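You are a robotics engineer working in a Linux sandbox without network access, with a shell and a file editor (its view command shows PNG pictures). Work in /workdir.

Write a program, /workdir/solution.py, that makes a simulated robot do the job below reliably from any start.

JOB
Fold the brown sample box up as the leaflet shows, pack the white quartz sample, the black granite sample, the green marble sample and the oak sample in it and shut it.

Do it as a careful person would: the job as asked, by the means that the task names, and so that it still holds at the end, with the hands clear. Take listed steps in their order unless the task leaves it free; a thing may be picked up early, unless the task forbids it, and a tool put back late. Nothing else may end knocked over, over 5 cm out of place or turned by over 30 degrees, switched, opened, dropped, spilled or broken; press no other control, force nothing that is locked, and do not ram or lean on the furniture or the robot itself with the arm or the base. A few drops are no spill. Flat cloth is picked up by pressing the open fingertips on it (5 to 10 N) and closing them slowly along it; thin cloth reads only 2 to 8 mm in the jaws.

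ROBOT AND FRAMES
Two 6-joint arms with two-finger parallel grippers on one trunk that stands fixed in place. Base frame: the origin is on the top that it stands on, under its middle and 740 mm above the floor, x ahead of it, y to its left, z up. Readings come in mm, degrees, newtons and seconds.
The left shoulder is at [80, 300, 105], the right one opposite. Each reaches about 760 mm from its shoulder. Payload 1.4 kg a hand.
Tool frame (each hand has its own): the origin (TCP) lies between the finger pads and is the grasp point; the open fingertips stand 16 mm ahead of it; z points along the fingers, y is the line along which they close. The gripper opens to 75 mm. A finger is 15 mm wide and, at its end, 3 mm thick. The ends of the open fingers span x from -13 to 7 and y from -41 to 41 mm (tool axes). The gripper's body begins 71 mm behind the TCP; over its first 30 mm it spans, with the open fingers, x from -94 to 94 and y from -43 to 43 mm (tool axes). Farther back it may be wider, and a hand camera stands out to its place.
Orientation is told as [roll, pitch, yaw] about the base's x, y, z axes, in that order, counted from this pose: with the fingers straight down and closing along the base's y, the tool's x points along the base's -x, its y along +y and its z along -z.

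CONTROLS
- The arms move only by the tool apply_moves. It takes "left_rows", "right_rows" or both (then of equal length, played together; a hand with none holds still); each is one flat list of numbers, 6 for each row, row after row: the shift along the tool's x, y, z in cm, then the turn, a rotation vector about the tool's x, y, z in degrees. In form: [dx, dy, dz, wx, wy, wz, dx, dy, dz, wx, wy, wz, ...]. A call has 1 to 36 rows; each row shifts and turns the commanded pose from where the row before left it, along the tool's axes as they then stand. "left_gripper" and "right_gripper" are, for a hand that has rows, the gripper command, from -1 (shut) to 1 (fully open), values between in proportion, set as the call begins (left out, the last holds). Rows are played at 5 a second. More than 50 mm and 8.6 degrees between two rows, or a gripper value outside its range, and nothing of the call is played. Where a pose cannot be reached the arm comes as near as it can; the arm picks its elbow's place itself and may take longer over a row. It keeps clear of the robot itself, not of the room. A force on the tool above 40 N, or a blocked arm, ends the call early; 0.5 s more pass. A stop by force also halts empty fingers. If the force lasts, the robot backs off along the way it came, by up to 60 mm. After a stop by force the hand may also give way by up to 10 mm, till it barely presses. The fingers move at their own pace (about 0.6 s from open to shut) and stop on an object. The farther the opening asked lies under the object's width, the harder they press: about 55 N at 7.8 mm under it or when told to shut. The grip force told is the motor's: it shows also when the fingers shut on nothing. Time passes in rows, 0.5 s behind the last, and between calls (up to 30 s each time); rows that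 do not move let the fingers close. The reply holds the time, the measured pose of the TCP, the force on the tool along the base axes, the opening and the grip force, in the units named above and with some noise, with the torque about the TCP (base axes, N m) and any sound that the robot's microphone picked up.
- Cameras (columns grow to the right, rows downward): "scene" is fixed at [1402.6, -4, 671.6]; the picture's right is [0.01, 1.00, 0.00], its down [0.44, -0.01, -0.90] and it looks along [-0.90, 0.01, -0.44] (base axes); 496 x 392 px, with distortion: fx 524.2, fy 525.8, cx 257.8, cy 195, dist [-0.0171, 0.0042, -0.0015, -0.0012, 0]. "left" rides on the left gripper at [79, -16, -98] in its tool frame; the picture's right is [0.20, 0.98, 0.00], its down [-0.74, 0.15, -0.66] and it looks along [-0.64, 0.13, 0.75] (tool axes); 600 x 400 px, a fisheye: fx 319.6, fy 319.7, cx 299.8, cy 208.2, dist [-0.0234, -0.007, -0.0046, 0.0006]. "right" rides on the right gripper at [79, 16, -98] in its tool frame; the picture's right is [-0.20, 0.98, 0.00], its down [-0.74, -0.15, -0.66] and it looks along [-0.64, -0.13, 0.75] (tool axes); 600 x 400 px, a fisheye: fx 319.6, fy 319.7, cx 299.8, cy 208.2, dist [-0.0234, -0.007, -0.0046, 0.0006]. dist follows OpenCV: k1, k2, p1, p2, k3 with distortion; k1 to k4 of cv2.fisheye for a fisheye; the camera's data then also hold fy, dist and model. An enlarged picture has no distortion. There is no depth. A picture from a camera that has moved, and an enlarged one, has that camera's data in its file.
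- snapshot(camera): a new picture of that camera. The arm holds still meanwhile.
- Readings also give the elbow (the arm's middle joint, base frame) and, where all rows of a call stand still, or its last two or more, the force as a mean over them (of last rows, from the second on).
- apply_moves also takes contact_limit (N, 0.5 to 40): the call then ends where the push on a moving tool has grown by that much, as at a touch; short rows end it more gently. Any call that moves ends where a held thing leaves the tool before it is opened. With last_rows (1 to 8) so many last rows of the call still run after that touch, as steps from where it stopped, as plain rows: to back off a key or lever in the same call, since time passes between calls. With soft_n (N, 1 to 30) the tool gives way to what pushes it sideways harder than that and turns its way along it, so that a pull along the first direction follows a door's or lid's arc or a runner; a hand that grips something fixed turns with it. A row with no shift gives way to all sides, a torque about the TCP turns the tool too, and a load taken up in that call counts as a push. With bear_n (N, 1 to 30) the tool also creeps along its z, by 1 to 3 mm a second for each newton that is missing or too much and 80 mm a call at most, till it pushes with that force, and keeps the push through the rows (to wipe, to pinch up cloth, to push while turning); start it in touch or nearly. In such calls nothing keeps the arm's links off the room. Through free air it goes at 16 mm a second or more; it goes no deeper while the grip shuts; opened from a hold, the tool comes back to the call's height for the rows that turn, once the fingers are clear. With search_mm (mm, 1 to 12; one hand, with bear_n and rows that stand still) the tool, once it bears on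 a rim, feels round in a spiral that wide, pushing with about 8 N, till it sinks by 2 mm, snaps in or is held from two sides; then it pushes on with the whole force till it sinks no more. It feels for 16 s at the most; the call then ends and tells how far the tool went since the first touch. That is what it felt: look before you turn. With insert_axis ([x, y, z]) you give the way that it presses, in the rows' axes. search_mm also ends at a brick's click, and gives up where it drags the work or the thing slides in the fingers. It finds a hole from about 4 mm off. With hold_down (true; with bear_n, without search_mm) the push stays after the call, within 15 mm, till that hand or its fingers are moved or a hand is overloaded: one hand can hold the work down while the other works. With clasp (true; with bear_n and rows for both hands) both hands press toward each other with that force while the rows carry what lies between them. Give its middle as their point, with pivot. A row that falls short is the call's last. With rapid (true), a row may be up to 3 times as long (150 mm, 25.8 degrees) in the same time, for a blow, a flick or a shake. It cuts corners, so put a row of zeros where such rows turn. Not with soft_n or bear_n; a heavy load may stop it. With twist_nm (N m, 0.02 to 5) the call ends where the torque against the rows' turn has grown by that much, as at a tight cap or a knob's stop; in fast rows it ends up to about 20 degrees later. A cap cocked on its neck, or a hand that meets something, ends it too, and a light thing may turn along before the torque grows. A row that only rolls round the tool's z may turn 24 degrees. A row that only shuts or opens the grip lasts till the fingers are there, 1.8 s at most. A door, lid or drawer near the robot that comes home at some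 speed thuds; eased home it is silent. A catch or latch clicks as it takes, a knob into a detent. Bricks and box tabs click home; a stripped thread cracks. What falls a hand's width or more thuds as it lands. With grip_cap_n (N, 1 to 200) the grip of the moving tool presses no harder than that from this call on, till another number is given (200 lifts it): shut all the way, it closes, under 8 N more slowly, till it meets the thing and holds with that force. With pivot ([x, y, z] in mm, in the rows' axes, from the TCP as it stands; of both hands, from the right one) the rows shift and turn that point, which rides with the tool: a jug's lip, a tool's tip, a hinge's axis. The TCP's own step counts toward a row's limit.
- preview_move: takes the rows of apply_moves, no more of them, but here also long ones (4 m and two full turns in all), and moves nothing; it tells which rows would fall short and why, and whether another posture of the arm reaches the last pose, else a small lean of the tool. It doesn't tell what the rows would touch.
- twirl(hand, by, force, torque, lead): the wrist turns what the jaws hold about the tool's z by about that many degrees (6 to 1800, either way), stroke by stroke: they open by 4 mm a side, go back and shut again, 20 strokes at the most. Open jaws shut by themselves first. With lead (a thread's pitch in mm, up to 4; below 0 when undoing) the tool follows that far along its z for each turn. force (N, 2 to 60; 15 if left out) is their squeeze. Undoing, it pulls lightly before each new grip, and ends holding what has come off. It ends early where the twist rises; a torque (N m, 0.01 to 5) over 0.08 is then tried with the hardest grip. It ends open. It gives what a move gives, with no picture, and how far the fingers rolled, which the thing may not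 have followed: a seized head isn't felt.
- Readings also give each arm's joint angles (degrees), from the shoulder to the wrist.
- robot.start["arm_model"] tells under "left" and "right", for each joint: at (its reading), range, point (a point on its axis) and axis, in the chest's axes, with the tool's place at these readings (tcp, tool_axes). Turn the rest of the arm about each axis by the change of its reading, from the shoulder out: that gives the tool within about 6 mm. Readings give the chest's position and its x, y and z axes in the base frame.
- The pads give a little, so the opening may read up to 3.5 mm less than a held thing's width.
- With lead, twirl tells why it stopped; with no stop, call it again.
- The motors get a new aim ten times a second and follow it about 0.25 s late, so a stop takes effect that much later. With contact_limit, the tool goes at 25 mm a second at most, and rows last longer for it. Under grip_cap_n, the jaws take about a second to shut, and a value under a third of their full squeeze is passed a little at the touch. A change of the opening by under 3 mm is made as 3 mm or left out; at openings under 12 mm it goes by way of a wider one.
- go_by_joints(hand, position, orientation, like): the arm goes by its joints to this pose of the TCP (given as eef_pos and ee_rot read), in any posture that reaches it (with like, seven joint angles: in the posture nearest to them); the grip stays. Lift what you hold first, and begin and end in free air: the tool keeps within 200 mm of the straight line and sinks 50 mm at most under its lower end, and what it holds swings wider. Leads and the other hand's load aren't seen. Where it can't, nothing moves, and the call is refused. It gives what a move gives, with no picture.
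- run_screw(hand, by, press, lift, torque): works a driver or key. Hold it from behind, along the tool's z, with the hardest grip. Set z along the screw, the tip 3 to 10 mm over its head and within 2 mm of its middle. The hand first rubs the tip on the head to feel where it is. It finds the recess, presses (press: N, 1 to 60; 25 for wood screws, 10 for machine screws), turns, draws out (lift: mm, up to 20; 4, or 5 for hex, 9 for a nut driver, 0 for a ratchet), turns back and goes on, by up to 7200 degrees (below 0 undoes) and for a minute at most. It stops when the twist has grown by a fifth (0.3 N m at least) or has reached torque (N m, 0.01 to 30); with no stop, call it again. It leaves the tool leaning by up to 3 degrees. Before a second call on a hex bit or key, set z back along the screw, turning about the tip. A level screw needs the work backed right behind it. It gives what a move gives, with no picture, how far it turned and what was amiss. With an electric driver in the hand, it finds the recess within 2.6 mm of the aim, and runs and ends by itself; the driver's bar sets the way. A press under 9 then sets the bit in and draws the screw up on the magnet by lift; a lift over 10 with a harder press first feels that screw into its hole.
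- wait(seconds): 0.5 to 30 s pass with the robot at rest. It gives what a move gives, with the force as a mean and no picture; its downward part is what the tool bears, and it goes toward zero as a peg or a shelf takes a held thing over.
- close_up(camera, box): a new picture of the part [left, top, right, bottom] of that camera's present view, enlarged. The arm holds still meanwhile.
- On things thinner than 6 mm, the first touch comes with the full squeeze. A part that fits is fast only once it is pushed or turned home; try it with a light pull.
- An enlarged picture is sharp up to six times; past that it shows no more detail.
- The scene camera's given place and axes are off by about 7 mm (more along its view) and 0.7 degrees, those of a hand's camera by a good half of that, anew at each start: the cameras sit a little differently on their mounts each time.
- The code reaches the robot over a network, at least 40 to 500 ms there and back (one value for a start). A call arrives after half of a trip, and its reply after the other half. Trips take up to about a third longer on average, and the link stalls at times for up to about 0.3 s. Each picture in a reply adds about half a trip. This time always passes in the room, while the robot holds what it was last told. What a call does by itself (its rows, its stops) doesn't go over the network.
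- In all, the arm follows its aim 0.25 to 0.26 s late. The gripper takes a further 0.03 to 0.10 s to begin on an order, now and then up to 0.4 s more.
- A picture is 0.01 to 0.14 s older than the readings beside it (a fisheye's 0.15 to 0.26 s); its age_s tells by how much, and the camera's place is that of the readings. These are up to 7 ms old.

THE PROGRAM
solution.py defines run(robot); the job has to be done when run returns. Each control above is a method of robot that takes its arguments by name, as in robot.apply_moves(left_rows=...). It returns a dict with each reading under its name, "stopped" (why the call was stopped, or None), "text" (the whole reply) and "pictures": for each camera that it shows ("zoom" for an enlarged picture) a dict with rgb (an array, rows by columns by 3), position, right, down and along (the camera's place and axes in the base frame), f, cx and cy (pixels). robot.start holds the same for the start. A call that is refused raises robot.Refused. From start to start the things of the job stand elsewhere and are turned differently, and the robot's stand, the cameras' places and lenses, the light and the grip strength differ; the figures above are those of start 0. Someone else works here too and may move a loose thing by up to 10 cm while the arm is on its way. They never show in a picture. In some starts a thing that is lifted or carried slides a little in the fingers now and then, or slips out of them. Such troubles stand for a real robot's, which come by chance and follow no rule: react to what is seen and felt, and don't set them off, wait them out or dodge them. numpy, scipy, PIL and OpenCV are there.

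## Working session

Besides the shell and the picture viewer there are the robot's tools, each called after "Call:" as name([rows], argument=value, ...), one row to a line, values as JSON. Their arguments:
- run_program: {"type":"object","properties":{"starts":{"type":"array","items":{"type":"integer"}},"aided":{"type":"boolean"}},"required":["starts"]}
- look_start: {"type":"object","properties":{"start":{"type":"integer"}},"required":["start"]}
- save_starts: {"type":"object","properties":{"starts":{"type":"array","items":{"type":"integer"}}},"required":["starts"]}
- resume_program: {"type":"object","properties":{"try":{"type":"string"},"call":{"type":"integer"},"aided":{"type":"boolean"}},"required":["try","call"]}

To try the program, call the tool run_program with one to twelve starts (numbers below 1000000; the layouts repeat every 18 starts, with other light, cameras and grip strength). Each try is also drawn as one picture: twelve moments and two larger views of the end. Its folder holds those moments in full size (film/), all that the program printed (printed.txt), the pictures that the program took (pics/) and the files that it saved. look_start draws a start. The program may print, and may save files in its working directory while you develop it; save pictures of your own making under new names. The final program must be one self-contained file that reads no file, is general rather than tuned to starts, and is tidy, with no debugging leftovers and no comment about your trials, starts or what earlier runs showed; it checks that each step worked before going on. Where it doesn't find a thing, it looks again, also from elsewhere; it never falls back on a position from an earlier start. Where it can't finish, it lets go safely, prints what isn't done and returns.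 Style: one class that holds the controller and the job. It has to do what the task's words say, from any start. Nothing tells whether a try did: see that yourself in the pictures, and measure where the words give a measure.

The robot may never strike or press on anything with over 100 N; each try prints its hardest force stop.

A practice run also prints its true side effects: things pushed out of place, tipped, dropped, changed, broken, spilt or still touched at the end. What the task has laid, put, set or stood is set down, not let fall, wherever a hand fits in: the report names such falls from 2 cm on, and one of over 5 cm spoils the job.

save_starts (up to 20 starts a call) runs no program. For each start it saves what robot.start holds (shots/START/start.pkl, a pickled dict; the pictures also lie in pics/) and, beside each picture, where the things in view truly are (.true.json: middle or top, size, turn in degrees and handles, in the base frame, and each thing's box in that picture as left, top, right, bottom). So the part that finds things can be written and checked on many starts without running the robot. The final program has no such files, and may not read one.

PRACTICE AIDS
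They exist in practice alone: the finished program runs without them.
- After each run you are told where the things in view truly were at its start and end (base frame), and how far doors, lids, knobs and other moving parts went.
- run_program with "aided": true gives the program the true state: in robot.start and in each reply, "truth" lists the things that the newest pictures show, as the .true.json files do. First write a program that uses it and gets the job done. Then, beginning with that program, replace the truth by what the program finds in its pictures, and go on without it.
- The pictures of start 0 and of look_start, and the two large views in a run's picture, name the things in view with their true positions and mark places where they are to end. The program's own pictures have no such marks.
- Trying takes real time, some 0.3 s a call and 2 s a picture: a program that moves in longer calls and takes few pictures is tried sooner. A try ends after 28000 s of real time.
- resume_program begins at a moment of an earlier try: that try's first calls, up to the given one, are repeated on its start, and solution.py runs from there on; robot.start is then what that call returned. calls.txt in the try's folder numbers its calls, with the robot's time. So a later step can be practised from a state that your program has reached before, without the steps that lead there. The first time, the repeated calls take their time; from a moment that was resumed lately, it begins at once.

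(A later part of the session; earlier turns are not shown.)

```bash
cd /workdir; cat src/f_plan.py
```

```text
    # -------------------------------------------------------------------------------- finding room

    def in_room(self, aim):
        return carried(aim, *frame_of(self.place))

    def in_box(self, aim):
        axes, origin = frame_of(self.place)
        return carried(aim, axes.T, -origin @ axes)

    def gap_to_things(self, middles):
        """An arm's least gap to the robot and to what stands on the table, but for the box."""
        tips = middles[..., FIRST_FINGER:FIRST_FINGER + 2, :]
        gaps = [gap_to_robot(middles), gap_to_table(middles), np.where(tips[..., 2] < 16, looked_up(self.to_void, tips), 999).min(-1)]
        for field, height in ((self.to_thing, LOW_THINGS), (self.to_tall, TALL_THINGS)):
            aside, above = looked_up(field, middles[..., 2:, :]), middles[..., 2:, 2] - height
            gaps.append((np.hypot(aside.clip(0), above.clip(0)) + np.maximum(aside, above).clip(max=0) - RADII[2:]).min(-1))
        return np.min(gaps, 0)

    def gap_to_all(self, middles):
        axes, origin = frame_of(self.place)
        return np.minimum(self.gap_to_things(middles), gap_to_box((middles[..., 2:, :] - origin) @ axes, RADII[2:], self.angles))

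    def gap_round_box(self, places, angles, creases=()):
        """The box's least gap, at each of these places, to things and to the table's edge; and that to the robot's
        mounts of the card that stands up or hangs on these creases."""
        flat, points = card_points(angles)
        axes, origin = frame_of(places)
        placed = origin[:, None] + points @ np.swapaxes(axes, 1, 2)
        borne = length(flat[:, :2] - [0, 10]) < 120
        high = placed[:, (points[:, 2] > 5) | [hangs_on(name, creases) for name in POINT_OWNERS], None, :2]
        return np.min([np.where(points[:, 2] < LOW_THINGS + 20, looked_up(self.to_thing, placed), looked_up(self.to_tall, placed)).min(1),
                       looked_up(self.to_void, placed[:, borne]).min(1),
                       (length(high - MOUNTS[:, :2]) - MOUNTS[:, 2]).min((1, 2), initial=999)], 0)

    def ways_to(self, hand, goal):
        """Joint paths [way, step, joint] from a hand's aim to a goal, what each costs, and the arm's balls."""
        first, last, rest = (joints_for(hand, aim) for aim in (self.aim[hand], goal, REST[hand]))
        middle, swing = (first + last) / 2, np.arange(6) == 0
        paths, costs = [], []
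        for via, rise in product((middle, np.where(swing, first, last), np.where(swing, last, first), rest), (0, 7, 15, 26, 40)):
            lift = np.array([0, -rise, 0, 0, 0, 0])
            corners = np.array([first, first + lift, via + lift, last + lift, last])
            covered = np.r_[0, np.cumsum(length(np.diff(corners, axis=0)) + 1e-3)]
            paths.append(np.stack([np.interp(np.linspace(0, covered[-1], 121), covered, joint) for joint in corners.T], 1))
            costs.append(covered[-1] / 50)
        paths = np.array(paths)
        middles = balls(hand, paths[:, ::4], max(self.jaws(hand), goal.jaws))
        before_foot = dot(middles[:, :, FIRST_HAND - 1] - FOOT[hand], toward(paths[:, ::4, 0]))
        gaps = np.minimum(self.gap_to_all(middles), before_foot - 20)
        tips = middles[:, :, FIRST_FINGER]
        wanted = np.min([gaps[:, end] + length(tips - tips[:, end]) / 5 for end in ([0], [-1])], 0).clip(max=22)
        return paths, np.array(costs) + (wanted - gaps).max(1).clip(0), middles

    def travel(self, goals):
        """Takes hands through free air to their aims, by the shortest of some ways that keep clear of everything.
        Tells whether there was one."""
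        options, goals = {}, {hand: goal for hand, goal in goals.items() if length(goal.tip - self.aim[hand].tip) > .1}
        if not goals:
            return True
        for hand in HANDS:
            if hand in goals:
                options[hand] = self.ways_to(hand, goals[hand])
            else:
                options[hand] = None, np.zeros(2), np.array(bulk(hand, self.aim[hand])[1:])[:, None]
        (_, left_costs, left), (_, right_costs, right) = options.values()
        gaps = np.array([gap_between_arms(way, right) for way in left])
        if len(goals) == 1:
            gaps[:] = gaps.min(int('left' in goals), keepdims=True)
        wanted = np.minimum(gaps[0, 0, [0, -1]].min() - 1, 15)
        costs = left_costs[:, None] + right_costs + 4 * (wanted - gaps.min(-1)).clip(0)
        if not costs.min() < 45:
            return False
        chosen = dict(zip(HANDS, np.unravel_index(costs.argmin(), costs.shape)))
        poses = {hand: forward(hand, options[hand][0][chosen[hand]]) for hand in goals}
        rows = np.max([np.maximum(length(np.diff(tips, axis=0)) / 42, length(turn_of(np.swapaxes(axes[1:], 1, 2) @ axes[:-1])) / 7)
                       for tips, axes in poses.values()], 0).cumsum()
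        picks = np.searchsorted(rows, np.linspace(0, rows[-1], 2 + int(rows[-1]))[1:-1]).tolist() + [119]
        self.move({hand: [Aim(tips[k + 1], axes[k + 1], goals[hand].jaws) for k in picks[:-1]] + [goals[hand]]
                   for hand, (tips, axes) in poses.items()}, mm=50, still=2)
        return True

    def go_to(self, goals):
        """Takes hands to their aims. One that has none, and does not hold the box, goes to its rest."""
        rests = {hand: REST[hand]._replace(jaws=self.aim[hand].jaws) for hand in HANDS if not self.holding or hand == self.worker}
        if not self.travel({**rests, **goals}):
            for hand in 2 * list(rests):
                self.travel({hand: rests[hand]})
            if not self.travel(goals):
                raise RuntimeError('there is no free way for the hands')

    def rehearse(self, step, angles):
        """The aims [style, aim] that a step's manoeuvre would go through, and the ways to hold the box for it."""
        present, self.angles, aims = self.angles, angles, {}
        for hand, styles in step.styles.items():
            ways = []
            for style in styles:
                self.rehearsal = []
                step.script(*style)
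                ways.append(stacked(self.rehearsal))
            aims[hand] = stacked(ways)
        self.angles, self.rehearsal = present, None
        return Plan(step, angles, aims, step.holds and step.holds(angles))

    def room_of(self, hand, ways, place):
        """The room that a hand has along each of these ways in the box's frame, and its balls as asked for."""
        ways = carried(ways, *frame_of(place))
        room = 3 * spare(joints_for(hand, ways)).min(-1)
        near = np.flatnonzero(room > -15)
        reach, standing, asked = bulk(hand, picked(ways, near))
        room[near] = np.min([3 * reach, self.gap_to_things(standing), gap_to_robot(asked, 10)], 0).min(-1, initial=AMPLE)
        return room, dict(zip(near, np.stack([standing, asked], 1)))

    def choose(self, plan, place):
        """The hand, the style and the hold that leave the most room for a step with the box at this place."""
        best = Choice(-15., None, None, None, None)
        for hand, aims in plan.aims.items():
            rooms, bulks = self.room_of(hand, aims, place)
            if plan.holds and rooms.max() > best.room:
                push = max(aims.push[0] * [1, 1, 0], key=length)
                holds = bearing(plan.holds, push)
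                hold_rooms, hold_bulks = self.room_of(OTHER[hand], holds, place)
            for style in np.argsort(-rooms)[:3]:
                room, hold = rooms[style], None
                if plan.holds and room > best.room:
                    good = np.flatnonzero(hold_rooms > max(best.room, min(room, hold_rooms.max()) - 20))
                    if not len(good):
                        continue
                    held = np.array([hold_bulks[index][:, -1:] for index in good])
                    close = np.argsort(length(bulks[style][1, :, FIRST_HAND] - held[:, 1, 0, FIRST_HAND].mean(0)))[:12:2]
                    gaps = np.minimum(gap_between_arms(bulks[style][:, close], held).min((1, 2)), hold_rooms[good])
                    hold = good[gaps.argmax()]
                    room = min(room, gaps.max(), gap_between_arms(bulks[style][:, None], hold_bulks[hold][:, -1:]).min())
                if room > best.room:
                    best = Choice(room, hand, plan.step.styles[hand][style], picked(aims, style), plan.holds and picked(plan.holds, hold))
        return best

    def room_for(self, plan, place):
        return min(self.choose(plan, place).room, self.gap_round_box(place[None], plan.angles, plan.step.result)[0])

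    def reach_at(self, places, plan, moments=6):
        """A quick upper bound of the room that a step has at each of these places."""
        axes, origin = frame_of(places[:, None])
        best = np.full(len(places), -99.)
        for hand, aims in plan.aims.items():
            for style in range(len(aims.tip)):
                rooms = np.full(len(places), AMPLE)
                for moment in np.linspace(0, aims.tip.shape[1] - 1, moments).astype(int):
                    left = rooms > best.clip(0)
                    aim = carried(picked(aims, (style, moment)), axes[left, 0], origin[left, 0])
                    rooms[left] = np.minimum(rooms[left], 3 * spare(joints_for(hand, aim)))
                best = np.maximum(best, np.where(rooms > 0, rooms, -99))
        return best

    def handles(self):
        """The walls by which the box can be taken."""
        return [FRONT] if self.locked else [90 - 90 * sign for sign, name in NAME.items() if self.angles[f'{name} side'] > 55]

    def moving_plan(self, goal):
        if self.handles():
            script, styles = self.carry, list(product(self.handles(), (1, -1), (0, 20, 35, 50) if self.locked else (0, 12, 25)))
        else:
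            script, styles = self.drag, list(product((0, 170), range(0, 360, 45), (90, -90)))
        return self.rehearse(Step('move the box', partial(script, goal), dict.fromkeys(HANDS, styles), None, {}), self.angles)

    def slides_freely(self, goal):
        gaps = self.gap_round_box(self.place + shift_to(goal, self.place) * np.linspace(0, 1, 25)[:, None], self.angles)
        return gaps.min() > min(gaps[0] - 6, 0)

    def places_in_reach(self):
        """Where the box can be slid to, and how many steps of the grid each place is away. Flat card cannot be turned."""
        places = PLACES if self.handles() else PLACES[:, :, :1] * [1, 1, 0] + self.place[2] * UP
        listed = places.reshape(-1, 3)
        free = self.gap_round_box(listed, self.angles).reshape(places.shape[:3]) > 7
        free[free] = self.reach_at(places[free], self.moving_plan(self.place), 1) > 15
        steps = np.where(free, apart(places, self.place) / 20, 999)
        seeds = [index for index in np.argsort(steps, None)[:60] if self.slides_freely(listed[index])]
        steps.flat[np.setdiff1d(np.arange(steps.size), seeds)] = 999
        stride = length(np.indices((3, 3, 3)).T - 1.)
        for _ in range(70):
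            steps = np.where(free, ndimage.grey_erosion(np.pad(steps, [(0, 0), (0, 0), (1, 1)], 'wrap'), structure=-stride)[..., 1:-1], 999)
        return places[steps < 999], steps[steps < 999]

    def find_place(self, plans):
        """A place for the box that serves the first of these steps and as many of those after it as can be, and its merit."""
        (places, steps), bounds, shortlists = self.places_in_reach(), AMPLE, []
        for plan in plans:
            bounds = np.minimum(bounds, self.gap_round_box(places, plan.angles, plan.step.result))
            places, steps, bounds = places[bounds > 0], steps[bounds > 0], bounds[bounds > 0]
            bounds = np.minimum(bounds, self.reach_at(places, plan))
            places, steps, bounds = places[bounds > 0], steps[bounds > 0], bounds[bounds > 0]
            if not len(places):
                break
            shortlists.append((places, bounds, 2 * len(shortlists) - steps / (8 if self.handles() else 1.5)))
        best, found = -99, None
        for count, (places, bounds, merits) in reversed(list(enumerate(shortlists, 1))):
            order, hopes = list(plans[:count]), bounds.clip(max=ENOUGH + 4) + merits
            for _ in range(150 if count > 1 else 400):
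                hopes[bounds.clip(max=ENOUGH) + merits < best + .5] = -99
                index = hopes.argmax()
                if hopes[index] <= -99:
                    break
                room, least = min(bounds[index], ENOUGH), max(best - merits[index], LEAST)
                for turn, plan in enumerate(order):
                    room = min(room, self.choose(plan, places[index]).room)
                    if room <= least:
                        order.insert(0, order.pop(turn))
                        break
                else:
                    best, found = room + merits[index], places[index]
                hopes -= (ENOUGH - room) / 2 * np.exp(-(apart(places, places[index]) / 50) ** 2)
                hopes[index] = -99
        return found, best

    def move_toward(self, goal):
        """A plan that slides the box to a goal, or as far along the way there as one grip allows."""
        (places, steps), way = self.places_in_reach(), [goal if self.handles() else np.r_[goal[:2], self.place[2]]]
        while len(places):
            gaps = apart(places, way[-1])
            before = np.where((gaps > 1) & (gaps < 36), steps + .99 * gaps / 20, 999)
            if before.min() >= steps[gaps < 1].min(initial=998) + .01:
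                break
            way.append(places[before.argmin()])
        for least in (ENOUGH, LEAST):
            for stop in way:
                if apart(stop, self.place) > min(30, apart(way[0], self.place) - 1) and self.slides_freely(stop):
                    plan = self.moving_plan(stop)
                    if self.choose(plan, self.place).room >= least:
                        return plan
        raise RuntimeError('no hand can move the box')
```

```bash
cd /workdir; cat src/d_motion.py
```

```text
class BoxPacker:
    """The controller and the job. A step that fails raises RuntimeError."""

    def __init__(self, robot):
        self.robot = robot
        self.reading = robot.start
        self.offset = {camera: np.zeros(6) for camera in ERRORS}
        self.mount = {hand: ZERO for hand in HANDS}
        self.place, self.angles = np.array([-999., 0, 0]), dict.fromkeys(CREASES, 0.)
        self.doubts = np.diag(FIRST_DOUBTS ** 2)
        self.locked, self.samples, self.packed, self.carrying = False, {}, [], None
        self.lenses, self.tray = {}, np.zeros(CELLS.shape[:2], bool)
        self.to_thing = self.to_tall = self.to_void = np.full(CELLS.shape[:2], 999.)
        self.worker, self.holding, self.level, self.rehearsal = None, None, 0., None
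        self.sent = {hand: self.read(hand) for hand in HANDS}
        self.aim = {hand: Aim(*self.sent[hand], 75.) for hand in HANDS}
        self.heard, self.squeeze, self.tries = '', FULL_GRIP, Counter()

    # -------------------------------------------------------------------------------- moving

    def call(self, control, **arguments):
        reply = getattr(self.robot, control)(**arguments)
        if 'left_eef_pos' in reply:
            self.reading = reply
        self.heard += ''.join(line for line in reply['text'].split('\n') if line.startswith('heard'))
        return reply

    def read(self, hand):
        """The fingertips' pose as the motors tell it."""
        axes = Rotation.from_euler('xyz', self.reading[f'{hand}_ee_rot'], degrees=True).as_matrix() @ DOWN
        return np.array(self.reading[f'{hand}_eef_pos'], float) + axes @ TIP, axes

    def joints(self, hand):
        return inverse(hand, *self.read(hand)) + self.offset[hand]

    def pose(self, hand):
        return forward(hand, self.joints(hand))

    def jaws(self, hand):
        return self.reading[f'{hand}_opening']

    def felt(self, hand):
        """The force that the fingertips exert, from how far the soft joints trail their command."""
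        joints = inverse(hand, *self.read(hand))
        torque = STIFFNESS * np.radians(inverse(hand, *self.sent[hand]) - joints)
        weight = np.array([1, 1, 1, 4, 4, 4.])
        return np.linalg.lstsq(levers(hand, joints)[0] * weight[:, None], torque * weight, rcond=None)[0]

    def resync(self, hand):
        """In free air: gives the arm a known command, from which the rows count on."""
        tip, axes = self.read(hand)
        tip = tip + 10 * UP
        with suppress(self.robot.Refused):
            self.call('go_by_joints', hand=hand, position=(tip - axes @ TIP).tolist(),
                      orientation=Rotation.from_matrix(axes @ DOWN).as_euler('xyz', degrees=True).tolist())
            self.sent[hand] = tip, axes
        self.aim[hand] = Aim(*self.pose(hand), self.aim[hand].jaws)

    def move(self, ways, mm=30., still=0):
        """Takes the hands through their lists of aims together, by at most `mm` a row."""
        steps = {hand: [] for hand in ways}
        for index in range(max(map(len, ways.values()))):
            legs = {hand: (self.aim[hand], way[min(index, len(way) - 1)]) for hand, way in ways.items()}
            turns = {hand: turn_of(a.axes.T @ b.axes) for hand, (a, b) in legs.items()}
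            count = int(np.ceil(max(max(length(b.tip - a.tip) / mm, length(turns[hand]) / 8, length(b.push - a.push) / 3.5, .5)
                                    for hand, (a, b) in legs.items())))
            for hand, (a, b) in legs.items():
                steps[hand] += [Aim(a.tip + t * (b.tip - a.tip), a.axes @ turn_by(t * turns[hand]), b.jaws,
                                    a.push + t * (b.push - a.push), a.twist + t * (b.twist - a.twist))
                                for t in np.arange(1, count + 1) / count]
                self.aim[hand] = b
        poses = {}
        for hand, aims in steps.items():
            aims = stacked(aims + aims[-1:] * still)
            joints = joints_for(hand, aims)
            if spare(joints).min() < -8:
                self.aim.update({hand: Aim(*self.pose(hand), self.jaws(hand)) for hand in ways})
                raise RuntimeError(f'the {hand} hand does not reach')
            asked = bent(hand, joints, aims.push, aims.twist) - self.offset[hand]
            poses[hand] = list(zip(*forward(hand, np.clip(asked, LOW + 1, HIGH - 1))))
        self.play(poses)

    def play(self, poses):
        """Sends poses as rows. The jaws get the opening of the hands' last aims."""
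        index, count = 0, len(next(iter(poses.values())))
        while index < count:
            rows, reached = {hand: [] for hand in poses}, []
            while index < count and len(reached) < 36:
                shifts, turns = {}, {}
                for hand in poses:
                    (tip, axes), (next_tip, next_axes) = self.sent[hand], poses[hand][index]
                    shifts[hand] = (next_tip - next_axes @ TIP - tip + axes @ TIP) @ axes
                    turns[hand] = turn_of(axes.T @ next_axes)
                parts = 1 + int(max(max(length(shifts[hand]) / 49, length(turns[hand]) / 8.5) for hand in poses))
                for hand in poses:
                    tip, axes = self.sent[hand]
                    rows[hand] += [*(shifts[hand] / parts / 10), *(turns[hand] / parts)]
                    next_axes = axes @ turn_by(turns[hand] / parts)
                    self.sent[hand] = tip + axes @ shifts[hand] / parts + (next_axes - axes) @ TIP, next_axes
                reached.append(index)
                index += parts == 1
            reply = self.call('apply_moves', grip_cap_n=self.squeeze,
                              **{f'{hand}_rows': np.round(rows[hand], 4).tolist() for hand in poses},
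                              **{f'{hand}_gripper': float(np.clip(self.aim[hand].jaws / 37.5 - 1, -1, 1)) for hand in poses})
            trouble = reply['stopped'] or 'short by' in reply['text'] and 'a move fell short'
            if trouble:
                self.sent = {hand: self.read(hand) for hand in HANDS}
                if 'left the tool' not in trouble or self.carrying:
                    self.aim = {hand: Aim(*self.pose(hand), self.aim[hand].jaws) for hand in HANDS}
                    raise RuntimeError(trouble)
                index = reached[int(re.search(r'row (\d+)|$', trouble).group(1) or len(reached)) - 1]
```

```bash
cd /workdir; cat src/h_job.py; cat dev/z.py; cat dev/e52.py dev/e44.py dev/mk.sh dev/res.sh
```

```text
    # -------------------------------------------------------------------------------- the steps

    def front_steps(self, angles):
        """Like the other lists of steps, this gives them in groups. Within a group their order is free."""
        flips, on_floor = either_hand((1, -1)), partial(presses, [(0, 25)], 15)
        beside = {sign: partial(presses, [(-25 * sign, 0)], 15) for sign in NAME}
        yield [Step(f'fold the {name} side up', partial(self.fold_side, sign), flips, beside[sign], {f'{name} side': (78, 69)})
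               for sign, name in NAME.items() if max(angles[f'{name} {which} ear'] for which in END.values()) < 25]
        yield [Step(f'fold the {name} {which} ear in', partial(self.fold_ear, sign, end), either_hand(),
                    partial(presses, [(-35 * sign, -20 * end)], 12), {f'{name} {which} ear': (88, 72) if end < 0 else (93, 84)})
               for (sign, name), (end, which) in product(NAME.items(), END.items())]
        if angles['front wall'] < 22:
            yield [Step('crease the wall top', self.crease_top, flips, on_floor, {'wall top': (62, 35)})]
            yield [Step('fold the front wall up', self.raise_front, flips, partial(presses, [(0, 5)], 15),
                        {'front wall': (45, 22), 'wall top': (50, 0), 'left side': (79, 0), 'right side': (79, 0)})]
        yield [Step(words, partial(self.nudge_side, sign), flips, beside[sign], {f'{name} side': (79, 75)}) for sign, name in NAME.items()
               if self.tries[words := f'set the {name} side upright'] <= self.tries['lock the front wall']]
        yield [Step('lock the front wall', self.lock_front, flips, on_floor, {name: (angle, 999) for name, angle in LOCKED.items()})]

    def lid_steps(self, angles):
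        on_floor = partial(presses, [(0, -40), (0, -5)], 12)
        wings = [Step(f'bend the {name} wing', partial(self.roll_wing, sign), either_hand((0, 15, 30)), on_floor,
                      {f'{name} lid wing': (70, 55), 'back wall': (38, 0)}) for sign, name in NAME.items()]
        flap = Step('bend the flap', self.roll_flap, either_hand((1, -1), (0, 20)), on_floor, {'lid flap': (58, 40), 'back wall': (22, -9)})
        if not all(is_done(step, angles) for step in wings + [flap]):
            yield [Step('fold the back wall up', self.raise_back, either_hand((1, -1), (20, 35, 50)), None, {'back wall': (38, 25)})]
        yield wings
        yield [flap]
        yield [Step(f'set the {name} wing', partial(self.press_wing, sign), either_hand((0, 90, 180, 270), (0, 15, 25)),
                    lambda angles, sign=sign: presses([(-40 * sign, 112)], 12, {**angles, 'back wall': 0, 'lid': 0}),
                    {f'{name} lid wing': (98, 88), 'back wall': (15, -9)}) for sign, name in NAME.items()]

    def grip_on(self, name, hand, lean):
        """The best grip on a sample with this hand, for putting it down at this lean, and the room that it has."""
        x, y, yaw = self.samples[name]
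        turns = list(product((0, 12), yaw + np.arange(0, 360, 90)))
        grips = [Aim(np.array([x, y, TRAY_FLOOR + GRIP_HEIGHT]), tool(turn, lean + more, turn + 180), 62.) for more, turn in turns]
        rooms = self.room_of(hand, stacked([stacked([raised(grip, 40), raised(grip, 70)]) for grip in grips]), ZERO)[0]
        reach, middles, _ = bulk(hand, stacked(grips))
        others = np.array([(*place[:2], TRAY_FLOOR) for other, place in self.sample_places().items() if other != name] + [999 * UP])
        gaps = np.minimum(gap_between(middles, RADII, others, np.full(len(others), 26)), clear_of_box(self.in_box(stacked(grips)), self.angles))
        rooms = np.min([rooms, 3 * reach, gap_to_robot(middles), 2 * gaps + 5], 0)
        best = np.argmax(rooms.clip(max=ENOUGH) + rooms / 10 - np.array(turns)[:, 0] / 2)
        return rooms[best], grips[best]

    def packing_steps(self, angles):
        for name in [name for name in SLOTS if name not in self.packed]:
            styles = {}
            for hand, lean in product(HANDS, PICK_LEANS):
                if self.grip_on(name, hand, lean)[0] > LEAST:
                    for heading in (0, 90, 180, 270):
                        if clear_of_box(Aim(np.array([*SLOTS[name], CARD + GRIP_HEIGHT]), tool(heading, lean, heading + 180), 54.), angles) > 1:
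                            styles.setdefault(hand, []).append((heading, lean))
            if not styles:
                raise RuntimeError(f'no hand reaches the {name} sample')
            yield [Step(f'pack the {name} sample', partial(self.put_in, SLOTS[name]), styles, None, {}, name)]

    def shutting_steps(self, angles):
        on_front = presses([(0, 3.5 - HALF)], 8, {**angles, 'back wall': 90, 'lid': 48}, WALL + 2)
        yield [Step('fold the lid up', self.fold_lid, either_hand((0, 180)), lambda _: on_front, {'back wall': (42, 25), 'lid': (18, 8)})]
        styles = [(heading, to, 90 + to) for heading in range(0, 360, 45) for to in (-60, -90, -120)]
        ajar = {**angles, 'back wall': 90, 'lid': 70, 'lid flap': 100}
        step = Step('shut the lid', self.shut_lid, {'left': styles}, lid_lifts, {'back wall': (90, 80), 'lid': (88, 80), 'lid flap': (90, None)})
        gaps = clear_of_box(self.rehearse(step, ajar).aims['left'], ajar)[:, 3]
        yield [step._replace(styles=dict.fromkeys(HANDS, [style for style, gap in zip(styles, gaps) if gap > 0]))]
        yield [Step('press the lid home', self.press_lid, either_hand((1, -1)), None, {'lid': (90, 88)})]

    def groups_left(self):
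        """The groups of steps still to do, each with the angles that those before it will leave."""
        angles = self.angles
        for groups in [self.front_steps] * (not self.locked) + [self.lid_steps, self.packing_steps, self.shutting_steps]:
            for group in groups(angles):
                if group := [step for step in group if step.sample or not is_done(step, angles)]:
                    yield group, angles
                    angles = reduce(after, group, angles)

    def plans_left(self):
        return [self.rehearse(step, reduce(after, group[:index], angles)) for group, angles in self.groups_left() for index, step in enumerate(group)]

    # -------------------------------------------------------------------------------- the job

    def get_ready(self):
        """Draws the hands in, and finds the box, the samples and what else is on the table."""
        self.lenses = {camera: self.shot_of(camera, picture) for camera, picture in self.reading['pictures'].items()}
        for hand in HANDS:
            self.resync(hand)
        self.move({hand: [drawn_in(hand, SIDE[hand] * azimuth_of(self.aim[hand].tip - FOOT[hand]))] for hand in HANDS})
        shots = [self.lenses[hand] for hand in HANDS] + self.survey()
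        self.map_table(shots)
        self.find_box(shots)
        self.map_table(shots + self.find_samples(list(SLOTS), self.tray_middle()))

    def make_room(self, group):
        """Slides the box to where the hands can do one of these steps, unless they can where it is. Gives that step's plan."""
        plans, goal = [self.rehearse(step, self.angles) for step in group], None
        for _ in range(8):
            rooms = [self.room_for(plan, self.place) for plan in plans]
            room, plan = max(rooms), plans[np.argmax(rooms)]
            if room >= FAIR and (goal is None or not self.handles()):
                return plan
            if goal is None:
                chains = [self.plans_left()] if self.handles() else [[plan] for plan in plans]
                goal = max(map(self.find_place, chains), key=lambda found: found[1])[0]
                if room >= LEAST and (goal is None or max(self.room_for(plan, goal) for plan in plans) < room + 3):
                    return plan
                if goal is None:
                    raise RuntimeError('there is no room for it')
            if room >= LEAST and apart(goal, self.place) < 20:
                return plan
            self.carry_out(self.move_toward(goal))
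            self.inspect([])
        raise RuntimeError('the box does not get to its place')

    def box_has_stayed(self, *cameras):
        place = self.place
        self.track([self.snap(camera) for camera in cameras])
        return apart(self.place, place) < 15

    def fetch(self, name, hand, lean):
        """Picks a sample up, after a look at it from just above."""
        for _ in range(3):
            grip = self.grip_on(name, hand, lean)[1]
            self.go_to({hand: raised(grip, 70)})
            blocks = self.blocks_in(self.snap(hand), grip.tip, 24)
            if not blocks or blocks[0].merit < 5 or not looks_like(blocks[0].shares, name, self.packed):
                self.find_samples([name for name in SLOTS if name not in self.packed], grip.tip)
                raise RuntimeError(f'the {name} sample is not where it was')
            self.samples[name] = blocks[0].place
            grip, hover = self.grip_on(name, hand, lean)[1], grip
            if length(grip.tip - hover.tip) < 10 and length(turn_of(grip.axes.T @ hover.axes)) < 20:
                break
        self.move({hand: [raised(grip, 30), raised(grip, 10), grip]}, mm=15)
        self.move({hand: [grip._replace(jaws=0.)]}, still=4)
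        if not self.has_sample():
            raise RuntimeError(f'the {name} sample is not in the hand')
        self.carrying = name, grip
        self.move({hand: [raised(grip, 62)._replace(jaws=0.)]}, mm=20)

    def put_back(self):
        """After a mishap with a sample: sets it down where it came from, or finds it if it has slipped out."""
        name, grip = self.carrying
        if self.has_sample():
            self.go_to({self.worker: raised(grip, 62)._replace(jaws=0.)})
            self.set_down(self.in_box(grip))
        else:
            self.carrying = None
            self.find_samples([name], self.pose(self.worker)[0])

    def carry_out(self, plan):
        """Does a step with the hands that have the most room for it. They look before they touch the box."""
        choice = self.choose(plan, self.place)
        if not choice.hand:
            raise RuntimeError(f'there is no room to {plan.step.words}')
        self.worker, self.level, helper = choice.hand, 0., OTHER[choice.hand]
        if plan.step.sample:
            self.fetch(plan.step.sample, self.worker, choice.style[1])
        if choice.hold:
            hold = [picked(choice.hold, index) for index in range(len(choice.hold.tip))]
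            self.go_to({helper: self.in_room(hold[0])})
            if not self.box_has_stayed('scene', helper):
                raise RuntimeError('the box has been moved')
            self.move({helper: [self.in_room(aim) for aim in hold[1:]]}, mm=20)
            self.holding = self.aim[helper]
            if plan.step.holds is lid_lifts:
                self.angles = {**self.angles, 'back wall': 90, 'lid': 70}
        self.go_to({self.worker: self.in_room(picked(choice.aims, 0))})
        if not self.box_has_stayed(*['scene'] * (not self.holding), self.worker):
            raise RuntimeError('the box has been moved')
        plan.step.script(*choice.style)
        if plan.step.sample:
            self.packed.append(plan.step.sample)
            del self.samples[plan.step.sample]
        if self.holding:
            hold, self.holding = self.holding, None
            self.move({helper: [raised(hold, 0), raised(hold, 80 - hold.tip[2])]})

    def back_off(self):
        """After a mishap: eases the hands, frees them from the card and takes them up."""
        self.holding, self.squeeze = None, FULL_GRIP
        for hand in sorted(HANDS, key=lambda hand: hand != self.worker):
            aim = Aim(*self.pose(hand), self.aim[hand].jaws if self.carrying else max(self.aim[hand].jaws, 24))
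            with suppress(RuntimeError):
                if aim.tip[2] < 150:
                    self.move({hand: [aim]}, still=2)
                    self.move({hand: [raised(drawn_back(aim, 25), 10), raised(drawn_back(aim, 40), max(20, 65 - aim.tip[2]))]}, mm=15)
            self.resync(hand)
        if self.carrying:
            self.put_back()

    def attempt(self, group):
        """Does one step of a group and measures what has come of it."""
        step, creases = group[0], []
        try:
            plan = self.make_room(group)
            step = plan.step
            creases = [name for name, (_, least) in step.result.items() if least is not None]
            self.carry_out(plan)
            self.angles = after(self.angles, step)
        except RuntimeError as trouble:
            print(f'Trying to {step.words}: {trouble}.')
            self.back_off()
        self.tries[step.words] += 1
        self.inspect([name for name in creases if not (self.locked and name in LOCKED)])

    def run(self):
        words = 'find the box and the samples'
        try:
            self.get_ready()
            while group := next(self.groups_left(), [None])[0]:
                words = max((step.words for step in group), key=self.tries.__getitem__)
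                if self.tries[words] >= MOST_TRIES:
                    raise RuntimeError('it has not worked in several tries')
                self.attempt(group)
        except (RuntimeError, self.robot.Refused) as trouble:
            print(f'Not done: could not {words} or go on from there, since {trouble}.')
            with suppress(RuntimeError):
                self.back_off()
        with suppress(RuntimeError):
            self.go_to({})


def run(robot):
    BoxPacker(robot).run()

# ---- development only
import pickle,zlib,base64,time,traceback,os
STATE=None; OVERRIDE=True; VERBOSE=True; STOP_AT=None; TRIES=2; MOVES=6; MOCK=False; FRESH=False; STAY=False; SET={}; STEPS=99
np.set_printoptions(precision=1,suppress=True,linewidth=220)
def AB(k): return ''.join(w[0] for w in k.split()).upper() if k not in('lid','lid flap') else k[-4:].strip()
def FM(v): return ','.join(f'{x:.0f}' for x in v)
class Z(BoxPacker):
    def __init__(s,robot):
        BoxPacker.__init__(s,robot); s.things={}; s.ncall=0; s.log=[]; s.tag='start'; s.fresh={}; s.resumed=False; s.shown={}
        if STATE:
            st=pickle.loads(zlib.decompress(base64.b64decode(STATE))); s.__dict__.update(st); s.resumed=True; s.ncall=NCALL; s.fresh={}
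            s.aim={h:Aim(*a) for h,a in s.aim.items()}; s.lenses={k:Shot(*v) for k,v in s.lenses.items()}
            for k in ('to_thing','to_tall','to_void'): setattr(s,k,getattr(s,k).astype(float))
        s.truth(robot.start); s.cpu=time.process_time()
    def say(s,*a): print(f"[{s.ncall} {s.reading['time_s']:.0f}s]",*a)
    def truth(s,r):
        t=r.get('truth')
        for x in (t['things'] if isinstance(t, dict) else t or []):
            k=x['name'].replace('brown sample box', '').strip() or 'box'; s.things[k]=x; s.fresh[k]=s.ncall
    def call(s,control,**k):
        r=BoxPacker.call(s,control,**k); s.ncall+=1; s.truth(r)
        if r.get('stopped'): s.say('STOPPED',r['stopped'])
        if 'short by' in r['text']: s.say([l for l in r['text'].split('\n') if 'short' in l])
        for l in r['text'].split('\n'):
            if l.startswith('heard'): s.say(l)
        if r.get('pictures'):
            s.log.append(dict(n=s.ncall,tag=s.tag,camera=k['camera'],reading={k:v for k,v in s.reading.items() if k not in('pictures','truth','text')},things=dict(s.things),fresh=dict(s.fresh),
                 state=s.state(),doubts=s.doubts.astype(np.float32),mount=dict(s.mount),samples=dict(s.samples),packed=list(s.packed)))
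        return r
    def true_place(s):
        b=s.things.get('box'); return np.array([*b['centre'][:2],b['yaw']],float) if b else s.place
    def true_angles(s): return {k:s.things[k]['now'] if k in s.things else s.angles[k] for k in CREASES}
    def follow(s,shots):
        if MOCK: return [Fit(50,.5,200,s.state(),None) for _ in shots]
        fits=BoxPacker.follow(s,shots); s.lastfits=' '.join(f'{q.camera[0]}{f.match:.2f}/{f.shown:.0f}' for q,f in zip(shots,fits)); return fits
    def compare(s,tag,creases=CREASES):
        if 'box' not in s.things: return s.say(tag,FM(s.place),getattr(s,'lastfits',''),*[f'{AB(k)} {s.angles[k]:.0f}' for k in creases if creases is not CREASES])
        if MOCK: return
        B,o=frame_of(s.place); e=shift_to(s.place,s.true_place()); T=s.true_angles(); bad=[k for k in CREASES if abs(T[k]-s.angles[k])>10]
        s.say(tag,'at',FM(s.true_place()),'err',FM(e),getattr(s,'lastfits',''),*[f"{AB(k)} {s.angles[k]:.0f}/{T[k]:.0f}" for k in CREASES if k in bad or creases is not CREASES and k in creases])
        if OVERRIDE and s.fresh.get('box',-9)>=s.ncall-3:
            if length(e*[1,1,2])>22: s.say('OVERRIDE place'); s.place=s.true_place(); s.doubt(PLACE,(4,4,2))
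            if tag=='inspect':
                if [k for k in bad if k in creases]: s.say('OVERRIDE angles')
                s.angles={**s.angles,**{k:T[k] for k in bad}}
    def track(s,shots): BoxPacker.track(s,shots); s.compare('track')
    def measure(s,creases,shots):
        if MOCK: return True
        r=BoxPacker.measure(s,creases,shots); s.say('measure',r,len(shots),s.lastfits,*[f'{AB(k)} {s.angles[k]:.0f}' for k in creases]); return r
    def inspect(s,creases):
        s.tag='after '+s.tag.replace('after ',''); BoxPacker.inspect(s,creases); s.compare('inspect',creases)
    def get_ready(s):
        if s.resumed and FRESH:
            s.sent={h:s.read(h) for h in HANDS}; s.aim={h:Aim(*s.pose(h),s.jaws(h)) for h in HANDS}
            for h in HANDS: s.resync(h)
            s.snap('scene'); s.place=s.true_place(); s.angles=s.true_angles(); s.doubt(PLACE,(5,5,2)); s.inspect([])
        if s.resumed: s.tries=Counter(); s.__dict__.update(SET); return
        BoxPacker.get_ready(s); s.compare('found'); s.say('mount',*s.mount.values(),'offs',*s.offset.values())
        s.say(*[f"{k} {FM(v)}"+(f" e{FM(v[:2]-s.things[k+' sample']['centre'][:2])}" if k+' sample' in s.things else '') for k,v in s.samples.items()])
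    def find_place(s,plans):
        t=time.process_time(); g=BoxPacker.find_place(s,plans); s.say('goal',g[0] is not None and FM(g[0]),f'{g[1]:.0f} {time.process_time()-t:.0f}s'); return g
    def make_room(s,group):
        if not STAY: return BoxPacker.make_room(s,group)
        return max((s.rehearse(step,s.angles) for step in group),key=lambda p:s.choose(p,s.place).room)
    def carry_out(s,plan):
        c=s.choose(plan,s.place); s.tag=plan.step.words; s.moves=getattr(s,'moves',0)+1
        if s.moves>MOVES: raise SystemExit
        s.say('DO',plan.step.words,FM(plan.step.script.args[0]) if 'move' in s.tag else '',c.hand,c.style,f'room {c.room:.0f}',f'hold {FM(c.hold.tip[-1])} z{FM(100*c.hold.axes[-1][:,2])} up{FM(100*c.hold.axes[-1][2,:2])}' if c.hold else '')
        BoxPacker.carry_out(s,plan)
    def work(s,*a,**k):
        BoxPacker.work(s,*a,**k)
        if s.rehearsal is None and VERBOSE and not MOCK: s.rep()
    def rep(s):
        B,o=frame_of(s.place); h=s.worker; T=s.true_angles() if 'box' in s.things else {}
        ch={k:v for k,v in T.items() if abs(v-s.shown.get(k,0))>2}; s.shown.update(ch); e=shift_to(s.true_place(),s.place); e[:2]=(e*[1,1,0]@B)[:2]
        s.say('  ',f"{FM((s.pose(h)[0]-o)@B)} e{FM((s.pose(h)[0]-s.aim[h].tip)@B)} F{FM(s.felt(h)@B)} op{s.jaws(h):.0f}",f"H{FM(s.felt(OTHER[h])@B)}" if s.holding else '','|',*[f'{AB(k)}={v:.0f}' for k,v in ch.items()],'| box',FM(e))
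    def save(s):
        d={k:v for k,v in s.__dict__.items() if k not in('robot','reading','log','cpu','tries')}
        d['aim']={h:tuple(a) for h,a in s.aim.items()}; d['lenses']={k:tuple(v._replace(edges=None,soft=None,picture={a:b for a,b in v.picture.items() if a!='rgb'})) for k,v in s.lenses.items()}
        for k in ('to_thing','to_tall','to_void'): d[k]=d[k].round().astype(np.int16)
        d['holding']=None
        open(f'state_{s.ncall}.txt','w').write(base64.b64encode(zlib.compress(pickle.dumps(d))).decode()); pickle.dump(s.log,open('log.pkl','wb'))
    def attempt(s,group):
        s.save(); s.say('STEP',group[0].words,len(group),f'cpu {time.process_time()-s.cpu:.0f}')
        if STOP_AT and STOP_AT in group[0].words or sum(s.tries.values())>=STEPS: raise SystemExit
        s.moves=0
        if max(s.tries[q.words] for q in group)>=TRIES: raise SystemExit
        BoxPacker.attempt(s,group)
def run(robot):
    import sys; out=sys.stdout
    if not MOCK: sys.stdout=open('log.txt','w',buffering=1)
    d=Z(robot)
    try: d.run()
    except SystemExit: pass
    except Exception: traceback.print_exc(file=__import__('sys').stdout)
    d.save(); d.say('END',f'cpu {time.process_time()-d.cpu:.0f}')
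    sys.stdout=out; print('END',dict(d.tries) if len(str(d.tries))<90 else [(k,v) for k,v in d.tries.items() if v>1],d.tag)
def _play(s,poses):
    before={h:inverse(h,*s.read(h)) for h in poses}; sent={h:inverse(h,*s.sent[h]) for h in poses}
    try: BoxPacker.play(s,poses)
    except RuntimeError as t:
        m=re.search(r'row (\d+) \((\w+) hand\): the arm was blocked',str(t))
        if m and m[2] in poses:
            h,k=m[2],int(m[1]); now=inverse(h,*s.read(h)); s.say('BLOCK before',before[h],'err',sent[h]-before[h],'after',now-before[h],'force',s.reading[h+'_wrist_force'],'of',len(poses[h]))
            for i in range(max(0,k-3),min(k+1,len(poses[h]))): s.say('  row',i+1,inverse(h,*poses[h][i])-now,round(length(poses[h][i][0]-s.read(h)[0])))
        raise
Z.play=_play
VERBOSE=False; STAY=True; MOVES=999
TRIALS=[(kind,l0,l1,D) for D in (4,12) for kind in ('pad','back','edge') for l0,l1 in ((-5,-15),(-5,5),(0,12),(10,10))]
class Z(Z):
    def trial(s,sign,rel,y,N=4.5):
        name=f'{NAME[sign]} side'; az=90-90*sign; out=sign*EX
        def aim(kind,far,high,lean,push=(0,0)):
            p=sign*HALF*EX+y*EY+far*out+high*UP; F=push[0]*out+push[1]*UP
            if kind=='pad': return by_finger(p,tool(az+rel,lean,az),40,-np.sign(rel),F)
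            if kind=='back': return Aim(p+3*out,tool(az+rel,lean,az),0.,F)
            if kind=='edge': return Aim(p+8*out,tool(az,lean,az),0.,F)
        s.work(aim('back',57,65,0))
        if s.rehearsal is not None: return s.work(aim('back',57,0,10),aim('back',46,0,0,(-8,-10)),aim('back',46,10,-15,(-5,2)))
        bias=shift_to(s.place,s.true_place()); B=frame_of(s.place)[0]
        for kind,l0,l1,D in TRIALS:
            s.level=0.; at=partial(aim,kind); A=stacked([s.in_room(at(WALL+9,5,l)) for l in (l0,l1)]); r,st,_=bulk(s.worker,A)
            if r.min()<2 or s.gap_to_things(st).min()<2 or gap_between_arms(st,bulk(OTHER[s.worker],s.holding)[1]).min()<3: continue
            s.work(at(WALL+9,30,l0),still=2); s.place=s.true_place()+bias
            s.land(at(WALL+9,0,l0)); o=[f'set {s.true_angles()[name]:.1f} lvl {s.level:.1f}']
            s.work(at(WALL+9,0,l0,(0,-D)),at(WALL-1,0,l0,(-N/2-D/4,-D)),at(WALL-3,0,l0,(-N-D/4,-D)),at(WALL-3,0,l0,(-N,-2))); best=0
            for a in (4,6,8,10,12,14,16):
                c,sn=cos_sin(a); L=a*.31
                s.work(at((WALL-3)*c+1.5*sn,WALL*sn,l0+(l1-l0)*min(a/8,1),(-N*c-L*sn,L*c-N*sn)),mm=4); t=s.true_angles()[name]
                if t>best: best=t; F=(s.felt(s.worker)@B*[sign,1,1])
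                if t<2.5 and a>4 or t>12.5: break
            s.say('T',kind,l0,l1,D,*o,f'max {best:.1f}','HELD' if t>12.5 else '',FM(F*10) if best else '')
            s.work(at(WALL-4,14,l0,(-2,0)),at(WALL+9,30,l0),mm=9)
        s.work(aim('back',57,65,0))
    def run(s):
        s.get_ready()
        plans=[s.rehearse(Step('trial',partial(s.trial,sign),either_hand((90,-90),(-45,0,45)),partial(presses,[(-25*sign,-30),(-25*sign,30)],11),{}),s.angles) for sign in NAME]
        s.carry_out(max(plans,key=lambda p:s.choose(p,s.place).room))
TRIES=3; MOVES=9
#!/bin/bash
cd /workdir/dev; cat ../src/[a-x]_*.py "$@" > ../solution.py; python3 -m py_compile ../solution.py
#!/bin/bash
# res.sh RUNGLOB STATECALL[:CALL] files...
cd /workdir/dev; run=$(ls -d ../runs/$1* | tail -1); n=${2%%:*}; c=${2##*:}; shift; shift
cat ../src/[a-x]_*.py z.py "$@" > ../solution.py; echo "NCALL=$c" >> ../solution.py; echo "STATE='$(cat $run/state_$n.txt)'" >> ../solution.py; python3 -m py_compile ../solution.py; basename $run
```

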